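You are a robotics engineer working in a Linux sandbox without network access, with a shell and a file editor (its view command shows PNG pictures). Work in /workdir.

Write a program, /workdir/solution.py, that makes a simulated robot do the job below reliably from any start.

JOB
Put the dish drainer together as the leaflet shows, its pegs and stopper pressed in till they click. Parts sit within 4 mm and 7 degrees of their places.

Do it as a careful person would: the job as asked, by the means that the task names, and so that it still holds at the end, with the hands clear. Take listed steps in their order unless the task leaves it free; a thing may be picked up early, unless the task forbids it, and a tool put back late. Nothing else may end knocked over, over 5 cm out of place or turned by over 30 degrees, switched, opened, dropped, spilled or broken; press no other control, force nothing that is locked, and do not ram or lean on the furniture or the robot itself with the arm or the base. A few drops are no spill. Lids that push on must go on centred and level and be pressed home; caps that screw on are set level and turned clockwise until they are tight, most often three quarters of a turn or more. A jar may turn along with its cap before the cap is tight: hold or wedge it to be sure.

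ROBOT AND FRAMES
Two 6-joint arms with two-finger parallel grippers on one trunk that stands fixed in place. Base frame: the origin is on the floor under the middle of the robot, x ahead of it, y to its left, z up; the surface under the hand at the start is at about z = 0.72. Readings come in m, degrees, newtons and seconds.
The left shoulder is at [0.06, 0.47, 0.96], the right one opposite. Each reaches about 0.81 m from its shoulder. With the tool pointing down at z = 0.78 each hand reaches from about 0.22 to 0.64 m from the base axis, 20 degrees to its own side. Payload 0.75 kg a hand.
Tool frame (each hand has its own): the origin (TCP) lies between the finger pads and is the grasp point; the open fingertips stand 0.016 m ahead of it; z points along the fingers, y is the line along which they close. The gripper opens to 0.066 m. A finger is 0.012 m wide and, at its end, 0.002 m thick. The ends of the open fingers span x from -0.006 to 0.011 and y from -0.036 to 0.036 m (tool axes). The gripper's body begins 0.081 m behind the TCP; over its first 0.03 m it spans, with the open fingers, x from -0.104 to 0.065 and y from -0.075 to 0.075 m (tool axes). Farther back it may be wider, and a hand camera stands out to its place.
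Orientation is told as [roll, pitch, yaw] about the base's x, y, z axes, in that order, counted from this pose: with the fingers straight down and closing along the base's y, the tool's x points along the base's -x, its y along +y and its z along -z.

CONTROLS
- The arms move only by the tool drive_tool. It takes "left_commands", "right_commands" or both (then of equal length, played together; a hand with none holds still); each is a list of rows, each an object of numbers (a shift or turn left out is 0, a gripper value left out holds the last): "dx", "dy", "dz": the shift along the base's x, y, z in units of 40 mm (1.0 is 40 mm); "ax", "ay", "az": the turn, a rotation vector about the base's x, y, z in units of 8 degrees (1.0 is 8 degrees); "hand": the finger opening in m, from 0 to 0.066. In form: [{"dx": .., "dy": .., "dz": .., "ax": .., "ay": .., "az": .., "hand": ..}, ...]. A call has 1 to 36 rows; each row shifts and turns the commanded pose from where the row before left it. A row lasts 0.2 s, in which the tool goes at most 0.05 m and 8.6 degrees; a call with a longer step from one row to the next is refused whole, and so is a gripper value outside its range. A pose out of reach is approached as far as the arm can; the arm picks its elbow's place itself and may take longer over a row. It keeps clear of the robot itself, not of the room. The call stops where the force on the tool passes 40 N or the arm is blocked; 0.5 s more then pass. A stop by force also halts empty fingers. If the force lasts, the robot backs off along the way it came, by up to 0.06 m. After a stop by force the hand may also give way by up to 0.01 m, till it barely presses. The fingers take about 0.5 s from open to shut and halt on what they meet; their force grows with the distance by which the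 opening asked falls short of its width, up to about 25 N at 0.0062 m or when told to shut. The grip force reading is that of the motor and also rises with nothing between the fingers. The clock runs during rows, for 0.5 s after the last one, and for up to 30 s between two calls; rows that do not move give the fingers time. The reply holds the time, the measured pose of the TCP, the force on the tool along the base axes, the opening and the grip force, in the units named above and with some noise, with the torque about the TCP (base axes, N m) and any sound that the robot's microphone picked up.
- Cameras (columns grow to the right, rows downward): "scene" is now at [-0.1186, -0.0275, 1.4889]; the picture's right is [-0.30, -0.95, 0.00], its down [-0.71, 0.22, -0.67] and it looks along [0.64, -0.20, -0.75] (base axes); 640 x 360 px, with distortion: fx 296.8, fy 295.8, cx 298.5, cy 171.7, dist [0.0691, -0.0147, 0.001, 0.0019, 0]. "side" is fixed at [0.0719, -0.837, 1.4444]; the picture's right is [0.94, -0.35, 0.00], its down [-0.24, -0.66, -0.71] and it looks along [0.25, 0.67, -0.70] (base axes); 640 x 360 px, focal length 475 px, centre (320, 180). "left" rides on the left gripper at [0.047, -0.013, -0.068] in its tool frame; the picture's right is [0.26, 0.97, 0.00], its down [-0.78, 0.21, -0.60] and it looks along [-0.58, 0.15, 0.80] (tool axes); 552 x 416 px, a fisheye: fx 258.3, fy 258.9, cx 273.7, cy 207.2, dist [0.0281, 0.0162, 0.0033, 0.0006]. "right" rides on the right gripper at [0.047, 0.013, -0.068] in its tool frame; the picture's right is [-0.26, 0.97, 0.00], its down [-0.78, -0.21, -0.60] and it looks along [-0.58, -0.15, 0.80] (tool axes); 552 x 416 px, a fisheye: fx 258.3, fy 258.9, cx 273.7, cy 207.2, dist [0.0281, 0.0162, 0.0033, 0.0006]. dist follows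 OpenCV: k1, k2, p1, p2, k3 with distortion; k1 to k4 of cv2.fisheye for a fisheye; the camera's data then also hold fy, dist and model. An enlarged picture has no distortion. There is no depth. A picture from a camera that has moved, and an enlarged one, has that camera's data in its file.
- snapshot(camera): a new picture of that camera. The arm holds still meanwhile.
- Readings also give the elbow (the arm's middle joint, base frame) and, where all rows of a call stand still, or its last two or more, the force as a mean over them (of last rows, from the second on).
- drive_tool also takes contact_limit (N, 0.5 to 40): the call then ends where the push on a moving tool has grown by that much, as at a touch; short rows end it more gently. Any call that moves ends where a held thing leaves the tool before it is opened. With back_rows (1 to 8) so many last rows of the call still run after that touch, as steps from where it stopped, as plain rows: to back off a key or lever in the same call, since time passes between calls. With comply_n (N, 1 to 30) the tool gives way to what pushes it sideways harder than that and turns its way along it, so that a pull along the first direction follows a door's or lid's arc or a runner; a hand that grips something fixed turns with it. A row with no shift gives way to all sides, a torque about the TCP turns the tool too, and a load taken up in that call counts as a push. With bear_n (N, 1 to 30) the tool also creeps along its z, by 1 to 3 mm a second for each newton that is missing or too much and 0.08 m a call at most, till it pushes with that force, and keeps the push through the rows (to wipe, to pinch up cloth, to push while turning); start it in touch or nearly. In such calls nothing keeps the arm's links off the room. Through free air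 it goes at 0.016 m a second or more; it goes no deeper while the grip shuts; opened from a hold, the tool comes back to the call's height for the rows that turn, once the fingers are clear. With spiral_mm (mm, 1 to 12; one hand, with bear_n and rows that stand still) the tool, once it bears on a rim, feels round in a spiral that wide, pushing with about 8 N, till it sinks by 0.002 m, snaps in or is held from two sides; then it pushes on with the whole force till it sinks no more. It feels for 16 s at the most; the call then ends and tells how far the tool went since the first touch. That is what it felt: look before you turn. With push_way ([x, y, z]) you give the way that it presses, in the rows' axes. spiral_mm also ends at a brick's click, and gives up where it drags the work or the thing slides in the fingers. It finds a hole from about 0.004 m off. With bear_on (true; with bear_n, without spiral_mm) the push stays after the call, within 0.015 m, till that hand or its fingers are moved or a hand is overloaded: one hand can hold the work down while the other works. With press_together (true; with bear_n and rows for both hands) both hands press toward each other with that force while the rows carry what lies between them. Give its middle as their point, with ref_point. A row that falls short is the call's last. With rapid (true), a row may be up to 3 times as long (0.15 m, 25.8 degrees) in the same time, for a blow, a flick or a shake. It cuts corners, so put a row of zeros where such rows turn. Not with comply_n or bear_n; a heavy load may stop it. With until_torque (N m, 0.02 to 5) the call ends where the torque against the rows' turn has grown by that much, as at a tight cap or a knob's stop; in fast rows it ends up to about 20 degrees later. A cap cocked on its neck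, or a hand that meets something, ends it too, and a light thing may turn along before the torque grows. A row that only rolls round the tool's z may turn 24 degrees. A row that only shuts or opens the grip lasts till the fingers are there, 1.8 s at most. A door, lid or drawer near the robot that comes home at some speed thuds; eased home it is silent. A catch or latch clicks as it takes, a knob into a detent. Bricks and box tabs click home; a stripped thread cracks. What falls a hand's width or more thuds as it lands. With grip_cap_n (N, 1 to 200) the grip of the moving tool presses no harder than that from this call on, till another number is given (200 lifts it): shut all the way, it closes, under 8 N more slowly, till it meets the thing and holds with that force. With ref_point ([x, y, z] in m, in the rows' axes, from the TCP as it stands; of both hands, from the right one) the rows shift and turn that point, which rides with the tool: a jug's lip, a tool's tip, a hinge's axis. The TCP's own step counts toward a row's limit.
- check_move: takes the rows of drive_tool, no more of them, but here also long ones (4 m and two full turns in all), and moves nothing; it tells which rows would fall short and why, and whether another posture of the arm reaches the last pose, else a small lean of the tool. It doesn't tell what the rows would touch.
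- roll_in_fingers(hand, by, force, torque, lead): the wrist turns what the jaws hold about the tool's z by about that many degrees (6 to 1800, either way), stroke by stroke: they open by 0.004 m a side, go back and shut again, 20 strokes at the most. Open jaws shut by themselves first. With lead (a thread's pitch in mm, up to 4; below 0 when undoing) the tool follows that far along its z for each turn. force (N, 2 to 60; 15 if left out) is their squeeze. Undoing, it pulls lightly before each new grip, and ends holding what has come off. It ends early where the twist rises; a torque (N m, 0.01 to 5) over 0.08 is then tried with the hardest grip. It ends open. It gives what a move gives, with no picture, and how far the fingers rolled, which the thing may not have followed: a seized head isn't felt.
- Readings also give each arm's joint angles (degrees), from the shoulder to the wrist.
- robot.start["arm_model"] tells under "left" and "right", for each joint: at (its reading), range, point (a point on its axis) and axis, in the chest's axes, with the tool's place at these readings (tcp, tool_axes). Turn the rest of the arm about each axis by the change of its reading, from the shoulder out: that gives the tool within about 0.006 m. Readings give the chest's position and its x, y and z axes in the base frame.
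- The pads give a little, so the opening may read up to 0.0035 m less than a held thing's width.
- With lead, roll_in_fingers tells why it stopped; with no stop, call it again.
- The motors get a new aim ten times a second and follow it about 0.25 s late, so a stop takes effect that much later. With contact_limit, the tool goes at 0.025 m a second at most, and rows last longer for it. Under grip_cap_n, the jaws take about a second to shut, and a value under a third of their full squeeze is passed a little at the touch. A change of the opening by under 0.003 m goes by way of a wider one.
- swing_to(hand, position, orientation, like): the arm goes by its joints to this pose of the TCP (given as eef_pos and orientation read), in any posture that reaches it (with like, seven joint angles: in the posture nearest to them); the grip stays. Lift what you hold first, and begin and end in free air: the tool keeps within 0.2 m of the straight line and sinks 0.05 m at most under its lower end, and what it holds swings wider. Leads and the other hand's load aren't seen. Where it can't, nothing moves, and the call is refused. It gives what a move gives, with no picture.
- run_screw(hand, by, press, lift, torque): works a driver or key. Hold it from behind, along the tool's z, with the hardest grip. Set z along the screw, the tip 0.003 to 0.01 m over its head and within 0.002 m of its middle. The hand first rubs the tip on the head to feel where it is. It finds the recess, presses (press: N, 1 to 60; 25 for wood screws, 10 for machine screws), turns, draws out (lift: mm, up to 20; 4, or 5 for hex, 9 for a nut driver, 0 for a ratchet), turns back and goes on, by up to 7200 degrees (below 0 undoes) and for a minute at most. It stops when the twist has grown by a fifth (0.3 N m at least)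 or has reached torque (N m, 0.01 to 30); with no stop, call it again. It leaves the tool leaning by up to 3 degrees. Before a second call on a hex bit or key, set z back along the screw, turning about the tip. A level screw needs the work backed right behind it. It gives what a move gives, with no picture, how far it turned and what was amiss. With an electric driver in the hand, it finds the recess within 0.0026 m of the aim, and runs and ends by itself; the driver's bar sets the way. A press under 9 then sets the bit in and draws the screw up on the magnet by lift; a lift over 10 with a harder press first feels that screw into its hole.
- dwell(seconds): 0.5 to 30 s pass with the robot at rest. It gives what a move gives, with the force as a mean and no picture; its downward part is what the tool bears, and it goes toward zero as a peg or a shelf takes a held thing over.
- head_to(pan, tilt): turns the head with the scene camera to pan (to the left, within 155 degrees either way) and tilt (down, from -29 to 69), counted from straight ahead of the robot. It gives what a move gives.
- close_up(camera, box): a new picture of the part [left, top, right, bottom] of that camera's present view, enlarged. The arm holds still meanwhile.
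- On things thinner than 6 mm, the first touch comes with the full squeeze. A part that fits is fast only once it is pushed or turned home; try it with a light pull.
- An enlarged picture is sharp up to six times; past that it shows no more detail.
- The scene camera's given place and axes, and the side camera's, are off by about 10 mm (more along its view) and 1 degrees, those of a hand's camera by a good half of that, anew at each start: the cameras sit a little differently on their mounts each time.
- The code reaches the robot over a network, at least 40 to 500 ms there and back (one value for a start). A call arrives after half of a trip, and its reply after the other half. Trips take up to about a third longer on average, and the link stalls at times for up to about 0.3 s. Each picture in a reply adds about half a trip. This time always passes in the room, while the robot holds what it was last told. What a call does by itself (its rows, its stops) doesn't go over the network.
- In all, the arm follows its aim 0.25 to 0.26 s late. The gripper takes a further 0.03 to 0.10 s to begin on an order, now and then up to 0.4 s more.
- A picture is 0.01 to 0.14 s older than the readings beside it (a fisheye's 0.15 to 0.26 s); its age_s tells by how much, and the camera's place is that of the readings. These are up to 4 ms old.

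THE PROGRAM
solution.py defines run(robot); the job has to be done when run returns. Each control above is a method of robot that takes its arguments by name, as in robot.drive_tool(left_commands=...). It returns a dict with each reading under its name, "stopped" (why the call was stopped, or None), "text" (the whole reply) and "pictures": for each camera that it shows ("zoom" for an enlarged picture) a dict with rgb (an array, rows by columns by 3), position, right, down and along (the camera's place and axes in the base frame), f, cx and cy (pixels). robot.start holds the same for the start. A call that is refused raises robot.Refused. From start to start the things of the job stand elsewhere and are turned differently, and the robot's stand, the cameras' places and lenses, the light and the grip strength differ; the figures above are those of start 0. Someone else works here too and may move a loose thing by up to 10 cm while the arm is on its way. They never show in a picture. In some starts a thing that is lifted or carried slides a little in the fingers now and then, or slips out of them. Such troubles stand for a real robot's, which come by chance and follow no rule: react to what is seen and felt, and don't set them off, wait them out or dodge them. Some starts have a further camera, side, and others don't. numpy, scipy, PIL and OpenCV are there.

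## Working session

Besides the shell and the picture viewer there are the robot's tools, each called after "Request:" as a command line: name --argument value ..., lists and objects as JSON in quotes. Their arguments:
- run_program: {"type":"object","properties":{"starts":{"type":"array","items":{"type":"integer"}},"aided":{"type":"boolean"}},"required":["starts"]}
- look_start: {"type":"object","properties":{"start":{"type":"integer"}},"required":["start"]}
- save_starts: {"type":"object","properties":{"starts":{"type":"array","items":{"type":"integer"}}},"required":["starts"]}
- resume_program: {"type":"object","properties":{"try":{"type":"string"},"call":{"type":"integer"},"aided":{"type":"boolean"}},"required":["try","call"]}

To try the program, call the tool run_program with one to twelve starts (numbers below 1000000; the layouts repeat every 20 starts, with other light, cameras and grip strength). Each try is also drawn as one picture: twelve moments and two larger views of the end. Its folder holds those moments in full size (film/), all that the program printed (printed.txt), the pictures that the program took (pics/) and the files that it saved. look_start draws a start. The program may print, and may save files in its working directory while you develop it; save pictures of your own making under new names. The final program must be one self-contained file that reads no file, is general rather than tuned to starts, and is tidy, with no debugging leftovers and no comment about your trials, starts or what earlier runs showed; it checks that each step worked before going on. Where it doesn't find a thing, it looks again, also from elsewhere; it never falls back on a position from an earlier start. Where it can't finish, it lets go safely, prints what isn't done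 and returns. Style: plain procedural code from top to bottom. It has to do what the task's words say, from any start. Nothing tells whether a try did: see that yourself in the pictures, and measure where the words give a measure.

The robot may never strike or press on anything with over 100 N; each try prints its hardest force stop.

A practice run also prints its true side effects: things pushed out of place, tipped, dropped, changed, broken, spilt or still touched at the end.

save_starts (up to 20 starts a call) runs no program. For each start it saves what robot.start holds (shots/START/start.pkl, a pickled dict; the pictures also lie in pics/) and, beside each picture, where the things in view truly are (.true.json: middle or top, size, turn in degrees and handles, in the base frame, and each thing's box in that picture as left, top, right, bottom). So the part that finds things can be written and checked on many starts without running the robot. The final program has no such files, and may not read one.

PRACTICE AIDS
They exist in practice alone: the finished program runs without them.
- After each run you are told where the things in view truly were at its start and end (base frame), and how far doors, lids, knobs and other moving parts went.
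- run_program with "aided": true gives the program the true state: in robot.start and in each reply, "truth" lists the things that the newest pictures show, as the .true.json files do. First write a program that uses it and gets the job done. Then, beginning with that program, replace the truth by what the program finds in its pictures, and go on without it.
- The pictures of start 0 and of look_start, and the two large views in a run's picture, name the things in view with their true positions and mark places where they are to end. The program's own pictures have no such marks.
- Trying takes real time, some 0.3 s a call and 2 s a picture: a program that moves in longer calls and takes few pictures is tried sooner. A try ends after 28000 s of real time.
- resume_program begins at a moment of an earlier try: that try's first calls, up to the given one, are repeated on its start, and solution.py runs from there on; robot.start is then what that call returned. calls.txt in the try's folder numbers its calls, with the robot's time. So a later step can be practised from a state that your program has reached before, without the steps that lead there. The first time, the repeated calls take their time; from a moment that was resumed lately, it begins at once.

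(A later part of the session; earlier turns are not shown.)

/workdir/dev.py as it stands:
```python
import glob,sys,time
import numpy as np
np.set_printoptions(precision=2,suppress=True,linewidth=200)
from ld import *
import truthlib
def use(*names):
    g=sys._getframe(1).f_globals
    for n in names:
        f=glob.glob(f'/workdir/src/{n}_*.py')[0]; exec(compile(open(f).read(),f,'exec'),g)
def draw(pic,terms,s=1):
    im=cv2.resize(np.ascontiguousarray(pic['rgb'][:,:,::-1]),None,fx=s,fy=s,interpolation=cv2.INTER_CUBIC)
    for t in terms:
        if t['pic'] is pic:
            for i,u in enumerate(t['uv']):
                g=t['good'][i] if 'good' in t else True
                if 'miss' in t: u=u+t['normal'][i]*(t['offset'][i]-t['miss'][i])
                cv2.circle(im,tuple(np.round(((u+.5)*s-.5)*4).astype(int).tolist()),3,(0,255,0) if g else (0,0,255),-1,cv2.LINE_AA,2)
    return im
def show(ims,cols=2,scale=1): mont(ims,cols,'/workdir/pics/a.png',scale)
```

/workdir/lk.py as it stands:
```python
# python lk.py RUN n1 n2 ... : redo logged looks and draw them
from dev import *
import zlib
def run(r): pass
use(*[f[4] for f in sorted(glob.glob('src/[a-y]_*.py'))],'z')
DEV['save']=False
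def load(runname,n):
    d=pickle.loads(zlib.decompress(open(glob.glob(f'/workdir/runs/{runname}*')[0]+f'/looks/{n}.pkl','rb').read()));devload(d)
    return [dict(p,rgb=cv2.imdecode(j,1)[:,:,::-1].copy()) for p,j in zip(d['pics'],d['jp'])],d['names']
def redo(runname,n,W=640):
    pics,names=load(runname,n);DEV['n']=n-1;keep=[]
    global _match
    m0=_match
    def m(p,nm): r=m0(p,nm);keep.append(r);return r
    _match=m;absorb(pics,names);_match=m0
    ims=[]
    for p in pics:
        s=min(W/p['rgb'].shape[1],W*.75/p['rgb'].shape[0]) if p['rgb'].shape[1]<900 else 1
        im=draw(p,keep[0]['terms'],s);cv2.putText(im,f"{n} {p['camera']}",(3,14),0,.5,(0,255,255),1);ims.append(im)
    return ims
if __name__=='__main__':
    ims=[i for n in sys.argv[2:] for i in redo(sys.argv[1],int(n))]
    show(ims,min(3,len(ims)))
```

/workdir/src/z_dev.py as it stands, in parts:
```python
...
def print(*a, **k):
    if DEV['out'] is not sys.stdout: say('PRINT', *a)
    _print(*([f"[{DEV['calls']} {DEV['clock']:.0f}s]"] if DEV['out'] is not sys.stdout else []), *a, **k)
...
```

```bash
cd /workdir; cut -c1-200 runs/017_start200/out.txt | head -120
```

```text
[15 6s] survey 1
[15 6s] L1 s:tray=350/350 odd 0.5   0.1s
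[15 6s] surveyed; missing ['rail 2'] unsure ['tray', 'cup 1', 'rail 2', 'divider 1', 'hoop 1', 'hoop 2', 'hoop 3', 'hoop 4', 'hoop 5', 'hoop 6', 'stopper 1']
[17 45s] L2 l:leftfinger1=117/123 l:leftfinger-1=121/123 odd 1.6 l0.0mm/0.00  0.2s
[17 45s] L3 l:tray=320/350 odd 2.1 l18.5mm/4.23  0.2s
[19 50s] L4 l:leftfinger1=120/123 l:leftfinger-1=120/123 odd 1.4 l0.4mm/0.15  0.1s
[19 50s] L5 l:tray=341/350 odd 0.7 l0.8mm/0.37  0.1s
[21 55s] L6 l:leftfinger1=119/123 l:leftfinger-1=108/123 odd 0.8 l0.2mm/0.12  0.1s
[21 55s] L7 l:tray=330/350 odd 0.4 l0.7mm/0.31  0.1s
[24 67s] L8 r:rightfinger1=119/123 r:rightfinger-1=120/123 odd 2.3 r0.0mm/0.00  0.2s
[24 67s] L9 r:tray=340/350 odd 2.3 r20.7mm/4.29  0.2s
[26 71s] L10 r:rightfinger1=117/123 r:rightfinger-1=123/123 odd 0.8 r0.2mm/0.10  0.1s
[26 71s] L11 r:tray=348/350 odd 1.0 r1.8mm/0.55  0.1s
[28 76s] L12 r:rightfinger1=117/123 r:rightfinger-1=123/123 odd 0.8 r0.2mm/0.12  0.1s
[28 76s] L13 r:tray=315/350 odd 0.3 r0.6mm/0.31  0.1s
[29 82s] ===== ('stopper', 0)
[30 82s] L14 s:cup1=266/350 odd 0.3   0.1s
[31 82s] L15 s:rail1=301/350 odd 0.4   0.1s
[32 82s] L16 s:stopper1=77/105 odd 1.2   0.1s
[32 82s] INSPECT cup 1 [  -5.06 -424.32   -2.11] [-0.01 -0.11  0.99]
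[34 91s] inspected True [  -6.04 -425.94   -4.65] [-0.01 -0.09  1.  ]
[34 91s] INSPECT divider 1 [ -50.57 -245.16    0.  ] [ 0. -0.  1.]
[36 96s] inspected True [ -37.09 -283.7    -0.01] [-0.01 -0.01  1.  ]
[36 96s] INSPECT hoop 1 [ 69.47 281.24  -0.05] [ 0.01 -0.01  1.  ]
[38 105s] inspected False [ 69.47 281.24  -0.05] [ 0.01 -0.01  1.  ]
[38 105s] INSPECT hoop 2 [107.49 281.26  -0.02] [ 0.02 -0.01  1.  ]
[39 105s] inspected False [107.49 281.26  -0.02] [ 0.02 -0.01  1.  ]
[39 105s] INSPECT hoop 3 [ 31.39 280.99   0.06] [ 0.01 -0.01  1.  ]
[40 105s] inspected False [ 31.39 280.99   0.06] [ 0.01 -0.01  1.  ]
[40 105s] INSPECT hoop 4 [-45.21 280.84   0.07] [ 0.01 -0.01  1.  ]
[42 115s] inspected False [-45.21 280.84   0.07] [ 0.01 -0.01  1.  ]
[42 115s] INSPECT hoop 5 [ -6.5  281.38   0.01] [ 0.   -0.02  1.  ]
[44 120s] inspected False [ -6.5  281.38   0.01] [ 0.   -0.02  1.  ]
[44 120s] INSPECT hoop 6 [-82.65 281.29   0.  ] [ 0.   -0.02  1.  ]
[45 120s] inspected False [-82.65 281.29   0.  ] [ 0.   -0.02  1.  ]
[45 120s] INSPECT stopper 1 [-119.4  -425.58   -2.74] [-0.01  0.02  1.  ]
[47 131s] inspected True [-118.46 -433.85  -10.79] [-0.  0.  1.]
[61 146s] survey 2
[61 146s] surveyed; missing [] unsure ['tray', 'rail 2', 'hoop 5', 'hoop 6']
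[61 146s] INSPECT rail 2 [ 74.67 271.15  16.46] [ 0.99 -0.06  0.12]
[63 187s] inspected False [ 74.67 271.15  16.46] [ 0.99 -0.06  0.12]
[63 187s] INSPECT hoop 5 [112.41 344.66   8.35] [ 0.09 -0.99 -0.13]
[64 187s] inspected False [112.41 344.66   8.35] [ 0.09 -0.99 -0.13]
[64 187s] INSPECT hoop 6 [ 60.3  294.99   2.39] [1.   0.07 0.03]
[65 187s] inspected False [ 60.3  294.99   2.39] [1.   0.07 0.03]
[78 201s] survey 3
[78 201s] surveyed; missing ['rail 2'] unsure ['tray', 'hoop 6']
[78 201s] INSPECT hoop 6 [ 60.73 292.71   2.41] [1.   0.1  0.03]
[80 242s] inspected True [ 82.77 245.39   0.  ] [ 0.01 -0.    1.  ]
[80 242s] PICK right stopper 1 cost 0.2 [ 0.  0. 19.] z [-0.1  -0.03 -0.99] at [-118.46 -433.85  -10.79] axis [-0.  0.  1.]
[83 248s] L17 r:cup1=47/47 r:stopper1=92/99 s:cup1=49/73 s:stopper1=81/106 odd 2.2 r1.3mm/0.28  0.2s
[85 251s] L18 r:stopper1=90/100 odd 0.5 r0.4mm/0.16  0.1s
[86 255s] peck [-0.36 -0.29 -0.35]
[87 255s] L19 r:stopper1=65/68 odd 0.5 r0.7mm/0.14  0.1s
[88 257s] fingers right 0 -> 14.1
[90 260s] L20 r:stopper1=56/58 odd 0.4 r0.1mm/0.03  0.1s
[90 260s] held 
[90 260s] ===== ('stopper', 0)
[90 260s] INSERT right stopper 1 z [-0.09 -0.07 -0.99] q [43. 35. 99. -2. 52. 11.]
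[96 278s] L21 r:tray=28/45 r:stopper1=58/58 s:tray=313/350 s:stopper1=52/54 l:tray=76/124 l:stopper1=88/106 odd 2.0 l3.8mm/0.68 r2.5mm/0.37  0.3s
[96 278s] held [-1.5 -0.6 21.1] tilt [1.4 0.4]
[97 283s] peck [-0.6  0.  11.4] tilt [ 0.1 -0.1]
[100 283s] L22 r:tray=31/38 r:stopper1=56/58 s:tray=296/350 s:stopper1=45/51 l:tray=69/125 l:stopper1=90/105 odd 0.9 l0.6mm/0.12 r0.1mm/0.09  0.3s
[100 283s] held [-0.9 -0.6 11.5] tilt [ 0.5 -0.1]
[101 288s] peck [-0.5  0.2  3. ] tilt [ 0.1 -0.1]
[104 288s] L23 r:tray=24/25 r:stopper1=58/58 s:tray=286/345 s:stopper1=23/48 l:tray=62/114 l:stopper1=66/73 odd 0.7 l0.5mm/0.10 r0.2mm/0.07  1.4s
[104 288s] held [-0.6 -0.5  3.1] tilt [0.3 0. ]
[105 292s] drive_tool HEARD snap STOPPED None
[105 292s] push 1.0 [-0.3  0.7  0.1] tilt [ 0.3 -0. ] [-0.4, -1.1, 9.2]
[109 294s] L24 r:tray=21/23 r:stopper1=59/59 s:tray=257/330 s:stopper1=47/49 l:tray=56/111 l:stopper1=70/72 odd 1.1 l0.6mm/0.11 r0.2mm/0.04  0.4s
[109 294s] held [-0.5 -0.2  0.1] tilt [0.7 0.6]
[110 296s] fingers right 29 -> 28.8
[111 300s] SEATED stopper 1 [0. 0. 0.] tilt [0. 0.] tray [-0.1 -0. ] 0.0
[111 300s] ===== ('rail', 0)
[112 300s] L25 s:cup1=228/288 odd 1.2   0.1s
[113 300s] L26 s:rail1=303/350 odd 0.4   0.1s
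[113 300s] PICK left rail 1 cost 0.8 [ 0.    0.   13.21] z [-0.05 -0.17 -0.98] at [-182.52  234.28    1.77] axis [ 0.04 -0.    1.  ]
[117 310s] L27 l:rail1=201/260 s:rail1=139/250 odd 1.8 l5.8mm/0.63  0.4s
[119 314s] L28 l:rail1=205/264 odd 0.8 l0.6mm/0.13  0.2s
[120 318s] peck [ 1.12 -1.27  0.73]
[121 318s] L29 l:rail1=208/262 odd 0.7 l0.3mm/0.11  0.2s
[122 322s] peck [ 1.16  0.26 -0.38]
[123 322s] L30 l:rail1=209/262 odd 0.5 l0.1mm/0.07  0.2s
[124 324s] fingers left 0 -> 23.3
[126 327s] L31 l:rail1=208/239 odd 0.5 l0.3mm/0.05  0.1s
[126 327s] held 
[126 327s] ===== ('rail', 0)
[126 327s] INSERT left rail 1 z [-0.02 -0.17 -0.99] q [-58.  57.  56.  -5.  58.  30.]
[131 340s] L32 l:tray=167/230 l:rail1=218/239 s:tray=276/350 s:rail1=223/225 r:tray=270/337 r:rail1=269/277 odd 2.0 l5.3mm/0.48 r1.7mm/0.48  0.4s
[131 340s] held [ 3.1  1.9 20.5  4.3  1.9 20.2] tilt [-1.  -0.1]
[132 345s] peck [ 0.   0.2 11.4  1.   0.2 11.3] tilt [-0. -0.]
[135 345s] L33 l:tray=132/182 l:rail1=210/239 s:tray=201/341 s:rail1=228/232 r:tray=190/332 r:rail1=244/276 odd 1.8 l0.5mm/0.05 r0.1mm/0.04  0.4s
[135 345s] held [-0.4 -0.2 11.5  0.2 -0.2 11.6] tilt [0.1 0. ]
[136 350s] peck [ 1.  -0.3  6.4  0.7 -0.3  6.8] tilt [-0.1  0.1]
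[137 354s] peck [ 0.  -0.1  4.4 -0.  -0.1  4.2] tilt [ 0. -0.]
[140 354s] L34 l:tray=115/177 l:rail1=218/239 s:tray=164/301 s:rail1=125/129 r:tray=179/331 r:rail1=124/151 odd 1.6 l0.4mm/0.01 r0.2mm/0.02  0.3s
[140 354s] held [-0.4 -0.5  3.7 -0.  -0.5  4.2] tilt [0.  0.1]
[141 358s] push 1.0 [ 0.3  0.9  0.2  0.3  0.9 -0.2] tilt [ 0.  -0.1] [-3.8, 6.6, 2.7]
[142 360s] push 3.0 [ 0.9  0.6 -0.4  0.5  0.6 -0.5] tilt [-0.2 -0. ] [-5.9, 9.0, 9.1]
[146 361s] L35 l:tray=102/177 l:rail1=215/239 s:tray=161/295 s:rail1=125/126 r:tray=175/330 r:rail1=114/150 odd 1.1 l0.3mm/0.08 r0.1mm/0.01  1.8s
[146 361s] held [ 0.2 -0.6  1.5 -0.  -0.6  2. ] tilt [0.4 0.1]
[147 365s] fingers left 40 -> 40.6
[151 368s] L36 l:tray=248/342 l:rail1=243/264 s:tray=249/350 s:rail1=208/213 r:tray=177/350 r:rail1=216/218 odd 1.9 l0.3mm/0.09 r0.2mm/0.02  0.4s
[151 368s] SEATED rail 1 [ 0.3 -0.4 -0.3 -0.1 -0.4  0.1] tilt [0.1 0.1] tray [-0.1 -0.1] 0.0
[151 368s] ===== ('rail', 1)
[152 368s] L37 s:cup1=266/350 odd 0.9   0.2s
[154 374s] PRINT Trouble: no hand can take a rail
[154 374s] RECOVER
[156 390s] ===== ('rail', 1)
[157 390s] L38 s:cup1=266/350 odd 0.3   0.1s
[158 390s] L39 s:rail2=110/187 odd 3.8   0.1s
[158 390s] INSPECT rail 2 [107.71  -3.46   8.13] [ 1.    0.02 -0.05]
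[160 396s] inspected True [107.84  54.86  16.43] [ 1.   -0.01 -0.01]
[160 396s] PRINT Trouble: no hand can take a rail
[160 396s] RECOVER
[161 409s] ===== ('rail', 1)
[162 409s] L40 s:cup1=267/350 odd 0.2   0.1s
[163 409s] L41 s:rail2=110/201 odd 2.7   0.1s
[163 409s] PRINT Trouble: no hand can take a rail
[163 409s] RECOVER
```

```bash
cd /workdir && cat > t.py <<'EOF'
from lk import *
p=load('017_start200','s1')[0][0];print(p['rgb'].shape)
im=p['rgb'][:,:,::-1]
cv2.imwrite('pics/a.png',cv2.resize(im[150:,400:2100],None,fx=.8,fy=.8,interpolation=cv2.INTER_AREA))
EOF
python t.py; ls runs/017_start200/pics | head -30 | tr '\n' ' '
```

```text
(1022, 2190, 3)
000_left.json 000_left.png 000_right.json 000_right.png 000_scene.json 000_scene.png 000_side.json 000_side.png 005_zoom.json 005_zoom.png 006_zoom.json 006_zoom.png 007_zoom.json 007_zoom.png 008_zoom.json 008_zoom.png 009_zoom.json 009_zoom.png 010_zoom.json 010_zoom.png 011_zoom.json 011_zoom.png 012_zoom.json 012_zoom.png 013_zoom.json 013_zoom.png 014_zoom.json 014_zoom.png 015_zoom.json 015_zoom.png 
```

View /workdir/pics/a.png

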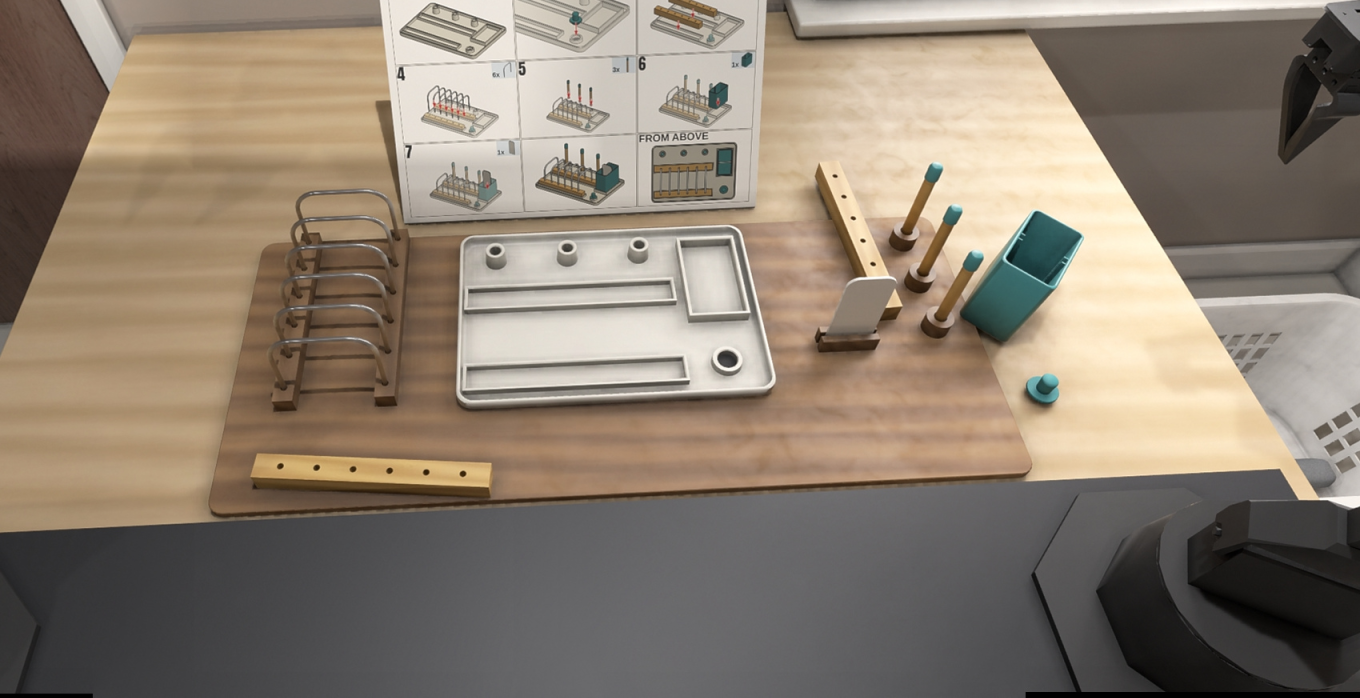

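```bash
cd /workdir && ls -l --time-style=full-iso solution.py runs/017_start20*/{out.txt,film.png} runs/017_start201/looks/{1,s1,20,60}.pkl 2>&1| cut -c30-; ls runs/017_start201/pics | wc -l; cut -c1-210 runs/017_start201/out.txt | sed -n '/rail., 1/,$p' | head -135
```

```text
tart201/looks/1.pkl': No such file or directory
240 1970-01-01 00:00:00.000000000 +0000 runs/017_start200/film.png
146 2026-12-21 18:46:08.402245051 +0000 runs/017_start200/out.txt
463 1970-01-01 00:00:00.000000000 +0000 runs/017_start201/film.png
879 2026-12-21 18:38:03.358216219 +0000 runs/017_start201/looks/20.pkl
885 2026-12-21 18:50:33.406260804 +0000 runs/017_start201/looks/60.pkl
133 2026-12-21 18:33:12.746198944 +0000 runs/017_start201/looks/s1.pkl
605 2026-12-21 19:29:29.350399659 +0000 runs/017_start201/out.txt
670 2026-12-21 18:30:39.926189860 +0000 solution.py
566
[132 330s] ===== ('rail', 1)
[133 330s] L38 s:cup1=155/200 odd 1.7   0.1s
[134 330s] L39 s:rail2=343/350 odd 0.8   0.1s
[134 330s] PICK left rail 2 cost 1.4 [ 0.   15.   14.64] z [-0.02 -0.5  -0.87] at [-165.48 -134.99    0.13] axis [-0. -0.  1.]
[137 340s] L40 l:rail1=46/47 l:stopper1=110/112 l:rail2=210/298 s:stopper1=50/51 s:rail2=270/277 odd 2.4 l1.3mm/0.24  0.3s
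[139 344s] L41 l:rail2=206/301 odd 0.9 l0.6mm/0.15  0.2s
[140 349s] peck [ 0.44 -0.3   0.51]
[141 349s] L42 l:rail2=222/290 odd 0.3 l0.3mm/0.07  0.2s
[142 352s] fingers left 0 -> 23.6
[144 355s] L43 l:rail2=192/230 odd 1.2 l0.1mm/0.03  0.2s
[144 355s] held 
[144 355s] ===== ('rail', 1)
[144 355s] INSERT left rail 2 z [-0.03 -0.49 -0.87] q [-33.  56.  62. -33.  54.  78.]
[150 374s] L44 l:tray=141/211 l:rail2=192/261 s:tray=280/350 s:rail2=252/252 r:tray=214/350 r:rail2=308/350 odd 2.7 l1.1mm/0.29 r2.3mm/0.71  0.4s
[150 374s] held [-0.7 -0.1 25.2  1.8 -0.1 22.6] tilt [ 1.4 -0.6]
[151 381s] peck [ 0.7 -0.6 12.7  0.9 -0.6 13.1] tilt [-0.1  0.1]
[154 381s] L45 l:tray=141/219 l:rail2=206/259 s:tray=202/350 s:rail2=247/252 r:tray=226/350 r:rail2=328/350 odd 1.2 l0.3mm/0.04 r0.2mm/0.02  0.4s
[154 381s] held [ 1.3 -1.4 12.9  2.  -1.4 13.4] tilt [0.1 0.1]
[155 388s] peck [-0.8 -2.9  7.1 -0.5 -2.9  8.6] tilt [0.2 0.4]
[156 392s] peck [-0.6 -4.3  5.8 -1.3 -4.3  7.2] tilt [-0.1  0.4]
[159 392s] L46 l:tray=150/198 l:rail2=219/269 s:tray=186/350 s:rail2=180/251 r:tray=223/350 r:rail2=330/350 odd 1.7 l0.4mm/0.11 r0.1mm/0.03  0.4s
[159 392s] held [ 0.2 -5.1  5.6  0.5 -5.1  9.1] tilt [-0.4  0.9]
[160 399s] peck [-0.3 -1.7  5.5 -0.5 -1.7  6.5] tilt [-0.2  0.2]
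[161 403s] peck [-0.8 -2.1  3.6 -0.8 -2.1  5. ] tilt [0.4 0.4]
[164 403s] L47 l:tray=126/188 l:rail2=216/279 s:tray=187/350 s:rail2=165/197 r:tray=225/350 r:rail2=320/350 odd 3.6 l0.2mm/0.06 r0.1mm/0.03  0.4s
[164 403s] held [-0.  -3.5  1.   0.6 -3.4  9.2] tilt [0.2 2.1]
[165 410s] peck [-0.7 -2.   4.3 -0.7 -2.   5.6] tilt [0.2 0.4]
[168 410s] L48 l:tray=121/167 l:rail2=205/253 s:tray=191/350 s:rail2=175/203 r:tray=237/350 r:rail2=317/350 odd 3.1 l0.3mm/0.07 r0.1mm/0.05  0.4s
[168 410s] held [-0.1 -3.8  1.9  0.7 -3.6  9.4] tilt [0.3 1.9]
[169 417s] peck [-0.8 -2.   4.8 -0.5 -2.   5.9] tilt [0.2 0.3]
[172 417s] L49 l:tray=124/176 l:rail2=215/253 s:tray=192/350 s:rail2=175/208 r:tray=233/350 r:rail2=322/350 odd 2.9 l0.1mm/0.03 r0.0mm/0.02  0.4s
[172 417s] held [ 0.  -3.4  2.7  0.7 -3.3  9.4] tilt [0.2 1.7]
[173 424s] peck [-0.9  0.3  4.6 -0.1  0.3  5.5] tilt [0.2 0.2]
[176 424s] L50 l:tray=133/177 l:rail2=212/253 s:tray=188/350 s:rail2=165/208 r:tray=251/350 r:rail2=311/350 odd 2.6 l0.1mm/0.04 r0.1mm/0.01  0.4s
[176 424s] held [ 0.1 -1.   2.8  0.7 -1.   8.9] tilt [0.1 1.6]
[177 430s] peck [-0.9 -1.4  3.5  0.  -1.4  5.1] tilt [-0.   0.4]
[180 430s] L51 l:tray=139/176 l:rail2=219/255 s:tray=183/350 s:rail2=160/197 r:tray=259/350 r:rail2=315/350 odd 3.4 l0.4mm/0.04 r0.1mm/0.02  0.4s
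[180 430s] held [ 0.2 -2.7  1.2  0.7 -2.6  9.3] tilt [-0.1  2.1]
[181 437s] peck [-0.7 -0.1  4.7 -0.3 -0.1  5.7] tilt [0.1 0.3]
[184 437s] L52 l:tray=139/182 l:rail2=221/254 s:tray=173/350 s:rail2=168/211 r:tray=262/350 r:rail2=316/350 odd 3.5 l0.2mm/0.06 r0.2mm/0.02  0.4s
[184 437s] held [ 0.3 -1.7  2.2  0.3 -1.6  9.6] tilt [0.  1.9]
[185 444s] peck [-0.4 -1.3  4.4 -0.2 -1.3  5.1] tilt [0.1 0.2]
[188 444s] L53 l:tray=146/186 l:rail2=235/257 s:tray=166/350 s:rail2=169/211 r:tray=255/350 r:rail2=308/350 odd 3.9 l0.2mm/0.05 r0.0mm/0.02  0.5s
[188 444s] held [ 0.2 -2.5  1.8  0.7 -2.4  9.6] tilt [0.1 2. ]
[189 451s] peck [-0.5 -2.1  4.2 -0.8 -2.1  5.4] tilt [0.1 0.3]
[192 451s] L54 l:tray=136/190 l:rail2=229/259 s:tray=159/350 s:rail2=170/211 r:tray=271/350 r:rail2=314/350 odd 3.4 l0.2mm/0.07 r0.0mm/0.01  0.5s
[192 451s] held [ 0.4 -3.6  1.8 -0.3 -3.4  9.6] tilt [-0.  2.]
[193 458s] peck [-0.2 -1.9  4.8 -0.6 -1.9  5.9] tilt [0.  0.3]
[196 458s] L55 l:tray=148/194 l:rail2=230/260 s:tray=162/350 s:rail2=175/221 r:tray=263/350 r:rail2=316/350 odd 3.4 l0.3mm/0.08 r0.1mm/0.01  0.5s
[196 458s] held [ 0.2 -3.3  2.2  0.8 -3.2  9.9] tilt [0.2 2. ]
[196 458s] PRINT Trouble: the rail 2 does not find its way in
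[196 458s] RECOVER
[198 471s] ===== ('rail', 1)
[198 471s] INSERT left rail 2 z [-0.02 -0.27 -0.96] q [-37.  60.  49. -15.  65.  63.]
[203 480s] L56 l:tray=165/215 l:rail2=220/257 s:tray=166/350 s:rail2=263/263 r:tray=252/350 r:rail2=315/350 odd 2.0 l0.3mm/0.12 r0.7mm/0.20  0.4s
[203 480s] held [ 1.3 -0.9 22.4  0.7 -0.9 23.3] tilt [0.6 0.2]
[204 486s] peck [-0.4  1.1  9.2 -0.8  1.1  8.7] tilt [ 0.  -0.1]
[207 486s] L57 l:tray=149/218 l:rail2=245/260 s:tray=178/350 s:rail2=193/262 r:tray=271/350 r:rail2=311/350 odd 1.8 l0.2mm/0.04 r0.5mm/0.05  0.4s
[207 486s] held [ 0.6  0.3  9.4 -0.   0.3  8.8] tilt [-0.1 -0.1]
[208 493s] peck [-0.4 -2.5  4.1 -0.3 -2.5  5.9] tilt [-0.1  0.4]
[209 497s] peck [-0.4 -2.   4.4 -0.2 -2.   5.5] tilt [0.1 0.3]
[212 497s] L58 l:tray=141/194 l:rail2=232/261 s:tray=168/350 s:rail2=174/213 r:tray=264/350 r:rail2=320/350 odd 3.6 l0.3mm/0.05 r0.1mm/0.03  0.4s
[212 497s] held [ 0.4 -3.2  1.6  0.6 -3.1  9.6] tilt [0.  2.1]
[213 504s] peck [-0.5 -1.5  4.7  0.  -1.4  6.5] tilt [0.1 0.5]
[214 508s] peck [-0.6 -2.3  4.2 -0.5 -2.3  5.8] tilt [0.  0.4]
[217 508s] L59 l:tray=139/199 l:rail2=240/263 s:tray=177/350 s:rail2=171/214 r:tray=262/350 r:rail2=330/349 odd 3.3 l0.2mm/0.07 r0.1mm/0.02  0.4s
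[217 508s] held [ 0.3 -3.5  1.7  0.4 -3.4  9.8] tilt [0.1 2.1]
[218 515s] peck [-0.8 -1.8  5.3 -0.1 -1.8  7. ] tilt [0.2 0.5]
[219 520s] peck [-0.7 -1.6  3.8  0.  -1.5  5.5] tilt [0.2 0.4]
[222 520s] L60 l:tray=147/211 l:rail2=251/263 s:tray=181/350 s:rail2=170/211 r:tray=260/350 r:rail2=332/349 odd 3.4 l0.2mm/0.03 r0.1mm/0.02  0.4s
[222 520s] held [ 0.4 -3.3  1.3  0.8 -3.1  9.8] tilt [0.1 2.2]
[223 527s] peck [-0.9  0.6  2.7 -0.1  0.6  3.3] tilt [0.4 0.2]
[226 527s] L61 l:tray=113/212 l:rail2=253/263 s:tray=178/350 s:rail2=137/164 r:tray=264/350 r:rail2=320/335 odd 1.6 l0.1mm/0.07 r0.0mm/0.01  0.4s
[226 527s] held [ 0.3 -0.3  1.7  0.7 -0.2  5.4] tilt [0.4 1. ]
[227 532s] push 1.0 [ 0.2  0.5  1.3 -0.1  0.5  1.1] tilt [-0. -0.] [-17.1, 13.2, 5.4]
[228 534s] push 3.0 [0.5 0.4 1.4 0.1 0.4 1. ] tilt [-0.  -0.1] [-17.5, 13.1, 11.8]
[232 536s] L62 l:tray=121/214 l:rail2=252/267 s:tray=182/350 s:rail2=138/146 r:tray=263/350 r:rail2=316/332 odd 1.0 l0.2mm/0.05 r0.0mm/0.01  0.4s
[232 536s] held [ 0.4 -0.3  1.6  0.7 -0.3  1.3] tilt [ 0.  -0.1]
[233 540s] fingers left 40 -> 39.9
[237 544s] L63 l:tray=229/350 l:rail2=247/280 s:tray=206/350 s:rail2=234/248 r:tray=270/350 r:rail2=287/345 odd 1.5 l0.9mm/0.18 r0.1mm/0.01  0.4s
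[237 544s] SEATED rail 2 [ 0.1 -0.2  1.3  0.4 -0.2  0.9] tilt [-0.3 -0.1] tray [ 0.5 -0.2] 0.1
[237 544s] ===== ('hoop', 0)
[238 544s] L64 s:cup1=106/137 odd 1.0   0.2s
[238 544s] PICK left hoop 5 cost 0.5 [ 0.  0. 95.] z [-0.34 -0.16 -0.93] at [-83.38 287.66   0.05] axis [-0.   -0.01  1.  ]
[241 552s] L65 l:hoop4=54/72 l:hoop3=54/105 l:hoop5=177/206 s:hoop4=144/175 s:hoop3=72/203 s:hoop5=195/229 odd 7.0 l0.8mm/0.04 hoop 4:HIDDEN hoop 3:AMISS hoop 5:HIDDEN 1.7s
[241 552s] L66 l:hoop4=46/50 l:hoop3=15/26 l:hoop5=175/206 s:hoop4=163/201 s:hoop3=168/204 s:hoop5=194/229 odd 7.5 l1.9mm/0.66  1.7s
[243 560s] L67 l:hoop5=153/208 odd 0.4 l0.2mm/0.04  0.2s
[244 564s] peck [-0.8   1.11 -0.84]
[245 564s] L68 l:hoop5=156/194 odd 0.5 l0.3mm/0.02  0.1s
[246 569s] peck [-0.04  0.28  0.7 ]
[247 569s] L69 l:hoop5=160/192 odd 0.4 l0.1mm/0.01  0.1s
[248 572s] fingers left 0 -> 3.5
[250 575s] L70 l:hoop5=97/111 odd 0.5 l0.2mm/0.07  0.1s
[250 575s] held 
[250 575s] ===== ('hoop', 0)
[250 575s] INSERT left hoop 5 z [ 0.17 -0.34 -0.92] q [-49.  53.  51.  -6.  56. -44.]
[256 596s] L71 l:tray=191/350 l:rail1=221/238 l:rail2=210/232 l:hoop5=98/113 s:tray=232/350 s:rail1=238/245 s:rail2=196/210 s:hoop5=95/104 r:tray=151/345 r:rail1=215/228 r:rail2=182/184 r:hoop5=197/238 odd 5.3 
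[256 596s] held [-2.2  1.  38.2 -2.2  0.6 38.9] tilt [-0.4 -0.2]
[257 606s] peck [-1.5  1.2 25.2 -1.5  0.7 24.5] tilt [ 0.4 -0.2]
[260 606s] L72 l:tray=175/313 l:rail1=203/214 l:rail2=185/198 l:hoop5=90/111 s:tray=237/350 s:rail1=221/228 s:rail2=173/183 s:hoop5=98/105 r:tray=141/328 r:rail1=206/220 r:rail2=148/149 r:hoop5=204/238 odd 1.7 
[260 606s] held [-1.1  1.4 25.4 -1.1  1.3 24.9] tilt [ 0.3 -0.2]
[261 616s] peck [-1.1  0.2 17.7 -1.1 -0.2 17.5] tilt [ 0.1 -0.2]
[264 616s] L73 l:tray=181/297 l:rail1=192/200 l:rail2=172/184 l:hoop5=90/104 s:tray=228/350 s:rail1=213/216 s:rail2=162/174 s:hoop5=95/103 r:tray=133/328 r:rail1=186/201 r:rail2=141/143 r:hoop5=193/225 odd 1.2 
[264 616s] held [-0.6  0.2 17.6 -0.6 -0.2 17.6] tilt [ 0.  -0.1]
[265 624s] push 1.0 [-1.1  0.1 11.6 -1.1 -0.2 11.6] tilt [ 0. -0.] [2.4, -3.1, 2.8]
[266 627s] push 1.0 [-1.3 -0.2  0.7 -1.3 -0.6  0.8] tilt [-0.1  0. ] [-1.8, 1.7, 6.8]
[267 630s] push 3.0 [-1.2 -0.9  0.7 -1.2 -1.2  0.7] tilt [-0.   0.1] [-7.6, 8.2, 7.0]
[271 631s] L74 l:tray=171/287 l:rail1=186/188 l:rail2=76/121 l:hoop5=77/87 s:tray=208/350 s:rail1=207/210 s:rail2=100/107 s:hoop5=76/84 r:tray=127/310 r:rail1=193/209 r:rail2=126/130 r:hoop5=152/192 odd 1.7 l0.
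[271 631s] held [ 0.1 -0.2 -0.1  0.1 -0.3  0.5] tilt [-0.3  0.2]
[272 638s] fingers left 21 -> 20.6
[276 642s] L75 l:tray=194/350 l:rail1=282/294 l:rail2=154/163 l:hoop5=155/201 s:tray=247/350 s:rail1=230/240 s:rail2=178/192 s:hoop5=94/109 r:tray=164/350 r:rail1=209/219 r:rail2=177/180 r:hoop5=172/221 odd 2.0
[276 642s] SEATED hoop 5 [-0.4 -0.2 -0.1 -0.4 -0.3  0.3] tilt [-0.2  1.6] tray [ 0.5 -0.2] 0.1
[276 642s] ===== ('hoop', 1)
[277 642s] L76 s:cup1=152/200 odd 1.9   0.1s
[277 642s] PICK left hoop 4 cost 0.3 [ 0.  0. 95.] z [-0.22 -0.17 -0.96] at [-45.29 282.29  -2.29] axis [ 0.05 -0.01  1.  ]
[280 653s] L77 l:hoop3=29/36 l:hoop2=75/165 l:hoop4=32/32 s:hoop3=199/227 s:hoop2=75/204 s:hoop4=198/228 odd 3.0 l0.5mm/0.29 hoop 3:HIDDEN hoop 2:AMISS hoop 4:HIDDEN 1.5s
[280 653s] L78 l:hoop3=41/48 l:hoop2=79/172 l:hoop4=45/46 s:hoop3=198/227 s:hoop2=47/179 s:hoop4=198/229 odd 2.3 l0.0mm/0.00 hoop 3:HIDDEN hoop 2:AMISS hoop 4:HIDDEN 1.5s
[280 653s] L79 l:hoop3=27/33 l:hoop4=16/16 s:hoop3=199/228 s:hoop4=198/229 odd 1.6 l1.8mm/0.48  0.2s
[282 660s] L80 l:hoop4=48/50 odd 0.3 l0.5mm/0.11  0.1s
[283 665s] peck [-0.01 -0.26  0.69]
[284 665s] L81 l:hoop4=51/54 odd 0.5 l0.2mm/0.16  0.1s
[285 667s] fingers left 0 -> 3.4
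[287 674s] L82 l:hoop4=59/62 odd 0.5 l0.4mm/0.12  0.1s
[287 674s] held 
[287 674s] ===== ('hoop', 1)
[287 674s] INSERT left hoop 4 z [ 0.17 -0.17 -0.97] q [-49.  53.  49.   1.  66. -46.]
[291 683s] L83 l:tray=213/350 l:rail1=223/264 l:rail2=192/203 l:hoop4=45/55 s:tray=230/350 s:rail1=233/240 s:rail2=205/220 s:hoop4=96/108 r:tray=152/291 r:rail1=204/211 r:rail2=193/203 r:hoop4=170/199 odd 1.7 l
[291 683s] held [ 2.5 -2.7 41.7  2.4 -4.3 43.1] tilt [-0.8  1.2]
[292 690s] peck [-2.8  1.4 25.4 -2.8  1.1 24.4] tilt [ 0.6 -0.1]
[295 690s] L84 l:tray=220/350 l:rail1=235/271 l:rail2=153/162 l:hoop4=47/55 s:tray=228/350 s:rail1=225/230 s:rail2=164/183 s:hoop4=94/106 r:tray=119/256 r:rail1=181/191 r:rail2=183/191 r:hoop4=190/229 odd 1.4 l
[295 690s] held [-2.2  1.9 25.9 -2.2  1.9 24.8] tilt [ 0.6 -0.1]
[296 697s] peck [-1.2  0.8 18.  -1.2  0.9 17.4] tilt [0.3 0. ]
[299 697s] L85 l:tray=216/342 l:rail1=238/261 l:rail2=143/153 l:hoop4=47/54 s:tray=228/350 s:rail1=226/232 s:rail2=149/166 s:hoop4=88/102 r:tray=102/237 r:rail1=196/203 r:rail2=165/170 r:hoop4=186/217 odd 1.6 l
[299 697s] held [-0.8  0.5 18.2 -0.8  0.3 17.8] tilt [0.2 0.6]
[300 705s] push 1.0 [-1.1  0.5 11.1 -1.1  0.2 10.6] tilt [0.3 0.1] [-10.8, 13.1, -0.3]
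```

```bash
cd /workdir; wc -l src/*.py; cat src/a_geom.py src/b_shape.py
```

```text
   85 src/a_geom.py
  137 src/b_shape.py
  106 src/c_models.py
  243 src/d_vision.py
  156 src/e_arm.py
  227 src/f_belief.py
  206 src/g_find.py
  288 src/h_plan.py
  137 src/i_choose.py
  259 src/j_act.py
  190 src/k_run.py
   96 src/z_dev.py
 2130 total
from itertools import islice

import numpy as np
import cv2
from scipy.spatial import ConvexHull
from scipy.spatial.transform import Rotation

cv2.setNumThreads(1)
RNG = np.random.default_rng(1)
MM = 0.001
DEG = np.pi / 180
EX, EY, EZ = np.eye(3)


class Trouble(Exception):
    """A step did not go as planned."""


# ---------------------------------------------------------------- geometry

def unit(v):
    v = np.asarray(v, float)
    return v / (np.linalg.norm(v, axis=-1, keepdims=True) + 1e-12)


def rot(v):
    """Rotation matrix of a rotation vector."""
    return cv2.Rodrigues(np.array(v, float))[0]


def rotvec(R):
    """Rotation vector of a rotation matrix."""
    w = np.array([R[2, 1] - R[1, 2], R[0, 2] - R[2, 0], R[1, 0] - R[0, 1]]) / 2
    s, c = np.linalg.norm(w), (np.trace(R[:3, :3]) - 1) / 2
    if s < 1e-3 and c < 0:
        return cv2.Rodrigues(np.array(R[:3, :3]))[0].ravel()
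    return w * (np.arctan2(s, c) / s if s > 1e-12 else 1.0)


def pose(p=(0, 0, 0), R=None):
    T = np.eye(4)
    T[:3, 3] = p
    if R is not None:
        T[:3, :3] = R
    return T


def turned(v):
    return pose(R=rot(v))


def inv(T):
    return pose(-T[:3, :3].T @ T[:3, 3], T[:3, :3].T)


def apply(T, P):
    return np.asarray(P, float) @ T[:3, :3].T + T[:3, 3]


def nudged(T, x):
    """T shifted by x[:3] and turned about its own origin by x[3:6], both in the outer frame."""
    return pose(T[:3, 3] + x[:3], rot(x[3:6]) @ T[:3, :3])


def shifted(T, d):
    return pose(T[:3, 3] + d, T[:3, :3])


def difference(A, B):
    """The x for which nudged(B, x) is A."""
    return np.r_[A[:3, 3] - B[:3, 3], rotvec(A[:3, :3] @ B[:3, :3].T)]


def angle(a, b):
    return np.arccos(np.clip(unit(a) @ unit(b), -1, 1))


def turn_between(a, b):
    """The smallest rotation that takes direction a to direction b."""
    return rot(unit(np.cross(a, b)) * angle(a, b))


def spread(*groups):
    """A diagonal square root of a covariance, from groups of standard deviations."""
    return np.diag(np.concatenate([np.atleast_1d(g) for g in groups]).astype(float))


# ---------------------------------------------------------------- shapes
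# A shape is a set of convex solids and of edge samples. A sample is a row of: point, tangent,
# the normals of the two faces that meet there, a direction to the marked side, and its kind.
# The marked side is the brighter one (LIGHT), the more teal one (TEAL), the more yellow one
# (WOOD) or the less yellow one (GREY); a PLAIN edge may be any change of colour. A STEP is a
# LIGHT edge that shows only where the wall below it is in view.

LIGHT, TEAL, WOOD, GREY, PLAIN, STEP = range(6)


def box(centre, size):
    corners = np.array([[x, y, z] for x in (-.5, .5) for y in (-.5, .5) for z in (-.5, .5)])
    return np.array(centre) + corners * size


def circle(r, z, centre=(0, 0), n=32):
    a = np.arange(n) * 2 * np.pi / n
    return np.c_[centre[0] + r * np.cos(a), centre[1] + r * np.sin(a), np.full(n, z)]


def lathe(profile, centre=(0, 0), n=32):
    return np.vstack([circle(r, z, centre, n) for r, z in profile])


def rounded(sx, sy, r, z, centre=(0, 0), n=6):
    """A rectangle with round corners, anticlockwise."""
    points = []
    for k, (i, j) in enumerate(((1, 1), (-1, 1), (-1, -1), (1, -1))):
        for a in (np.linspace(0, 1, n) + k) * np.pi / 2 if r else [0]:
            points.append([centre[0] + i * (sx / 2 - r) + r * np.cos(a),
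                           centre[1] + j * (sy / 2 - r) + r * np.sin(a), z])
    return np.array(points)


def samples_along(a, b, step, *rest):
    n = max(1, round(np.linalg.norm(b - a) / step))
    t = (np.arange(n)[:, None] + .5) / n
    return np.c_[a + t * (b - a), np.tile(np.hstack([unit(b - a), *rest]), (n, 1))]


def marks(loop, kind, inside, step=2 * MM, normal=EZ):
    """Samples round an anticlockwise loop on a face; inside tells where its marked side is."""
    rows = []
    for a, b in zip(loop, np.roll(loop, -1, 0)):
        side = np.cross(normal, unit(b - a)) * (1 if inside else -1)
        rows.append(samples_along(a, b, step, normal, normal, side, kind))
    return np.vstack(rows)


def outline(points, kind, step=2 * MM):
    """Samples on the edges of a convex solid, of which a view uses those on its silhouette."""
    hull = ConvexHull(points)
    rows = []
    for i, neighbours in enumerate(hull.neighbors):
        for k, j in enumerate(neighbours):
            n1, n2 = hull.equations[i, :3], hull.equations[j, :3]
            if j > i and n1 @ n2 < .9999:
                a, b = points[np.delete(hull.simplices[i], k)]
                rows.append(samples_along(a, b, step, n1, n2, -unit(n1 + n2), kind))
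    return np.vstack(rows)


def surface(solids, step):
    """Points about a step apart all over some convex solids."""
    points = list(solids)
    for solid in solids:
        for a, b, c in solid[ConvexHull(solid).simplices]:
            n = int(np.linalg.norm([a - b, b - c, c - a], axis=1).max() / step) + 1
            i, j = np.triu_indices(n + 1)
            points.append((np.outer(i, a) + np.outer(j - i, b) + np.outer(n - j, c)) / n)
    points = np.vstack(points)
    return points[np.unique(np.round(points / step).astype(int) @ [1, 1000, 1000000], return_index=True)[1]]


def shape(solids, edges=(), step=5 * MM, blur=.1 * MM, slack=.3 * MM):
    """Its edges may be off by blur, and it may hide what is within slack of it."""
    points = np.vstack(solids)
    middle = (points.min(0) + points.max(0)) / 2
    centres = np.array([(s.min(0) + s.max(0)) / 2 for s in solids])
    return dict(points=points, middle=middle, radius=np.linalg.norm(points - middle, axis=1).max(),
                planes=[np.unique(ConvexHull(s).equations.round(6), axis=0) for s in solids], centres=centres,
                radii=np.array([np.linalg.norm(s - c, axis=1).max() for s, c in zip(solids, centres)]),
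                cloud=surface(solids, step), edges=np.vstack([np.zeros((0, 16)), *edges]), blur=blur, slack=slack)


def blocked(body, eye, points, reach, grow):
    """Which rays from eye to points meet the grown body before reach (1 is at the point).

    Roughly known solids right next to the eye are the camera's own housing, and don't count."""
    rays = points - eye
    along = unit(rays)
    offsets = body['centres'] - eye
    off_axis = (offsets ** 2).sum(1) - (along @ offsets.T) ** 2
    near = off_axis < (body['radii'] + abs(grow)) ** 2
    hit = np.zeros(len(points), bool)
    reach = np.broadcast_to(reach, len(points))
    for k in np.flatnonzero(near.any(0)):
        index = np.flatnonzero(near[:, k] & ~hit)
        planes = body['planes'][k]
        outside = planes[:, :3] @ eye + planes[:, 3]
        if outside.max() < 15 * MM and grow > 2 * MM:
            continue
        rate = rays[index] @ planes[:, :3].T
        t = (grow - outside) / np.where(abs(rate) < 1e-12, 1e-12, rate)
        enter = np.where(rate <= -1e-12, t, 0).max(1)
        leave = np.where(rate > -1e-12, t, 1e9).min(1)
        hit[index] = (enter < leave) & (enter < reach[index]) & (leave > 0)
    return hit


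def clearance(body, points, far=.03):
    """About how far each point is outside the body, up to far."""
    gap = np.full(len(points), far)
    distance = (points ** 2).sum(1)[:, None] - 2 * points @ body['centres'].T + (body['centres'] ** 2).sum(1)
    near = distance < (body['radii'] + far) ** 2
    for k in np.flatnonzero(near.any(0)):
        planes, index = body['planes'][k], near[:, k]
        gap[index] = np.minimum(gap[index], (points[index] @ planes[:, :3].T + planes[:, 3]).max(1))
    return gap


def tube(path, radius, kind, n=16, step=2 * MM):
    """The solids and the edge samples of a wire along a path in the x-z plane."""
    tangents = unit(np.gradient(np.vstack([[0, 0, 0], np.cumsum(unit(np.diff(path, axis=0)), 0)]), axis=0))
    a = np.arange(n)[:, None] * 2 * np.pi / n
    rings, before, after = ([np.cos(a + d) * EY + np.sin(a + d) * np.cross(EY, t) for t in tangents]
                            for d in (0, -np.pi / n, np.pi / n))
    solids, rows = [], []
    for i in range(len(path) - 1):
        start, end = path[i] + radius * rings[i], path[i + 1] + radius * rings[i + 1]
        solids.append(np.vstack([start, end]))
        for k in range(n):
            n1, n2 = (unit(v[i][k] + v[i + 1][k]) for v in (before, after))
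            rows.append(samples_along(start[k], end[k], step, n1, n2, -unit(n1 + n2), kind))
    return solids, rows
```

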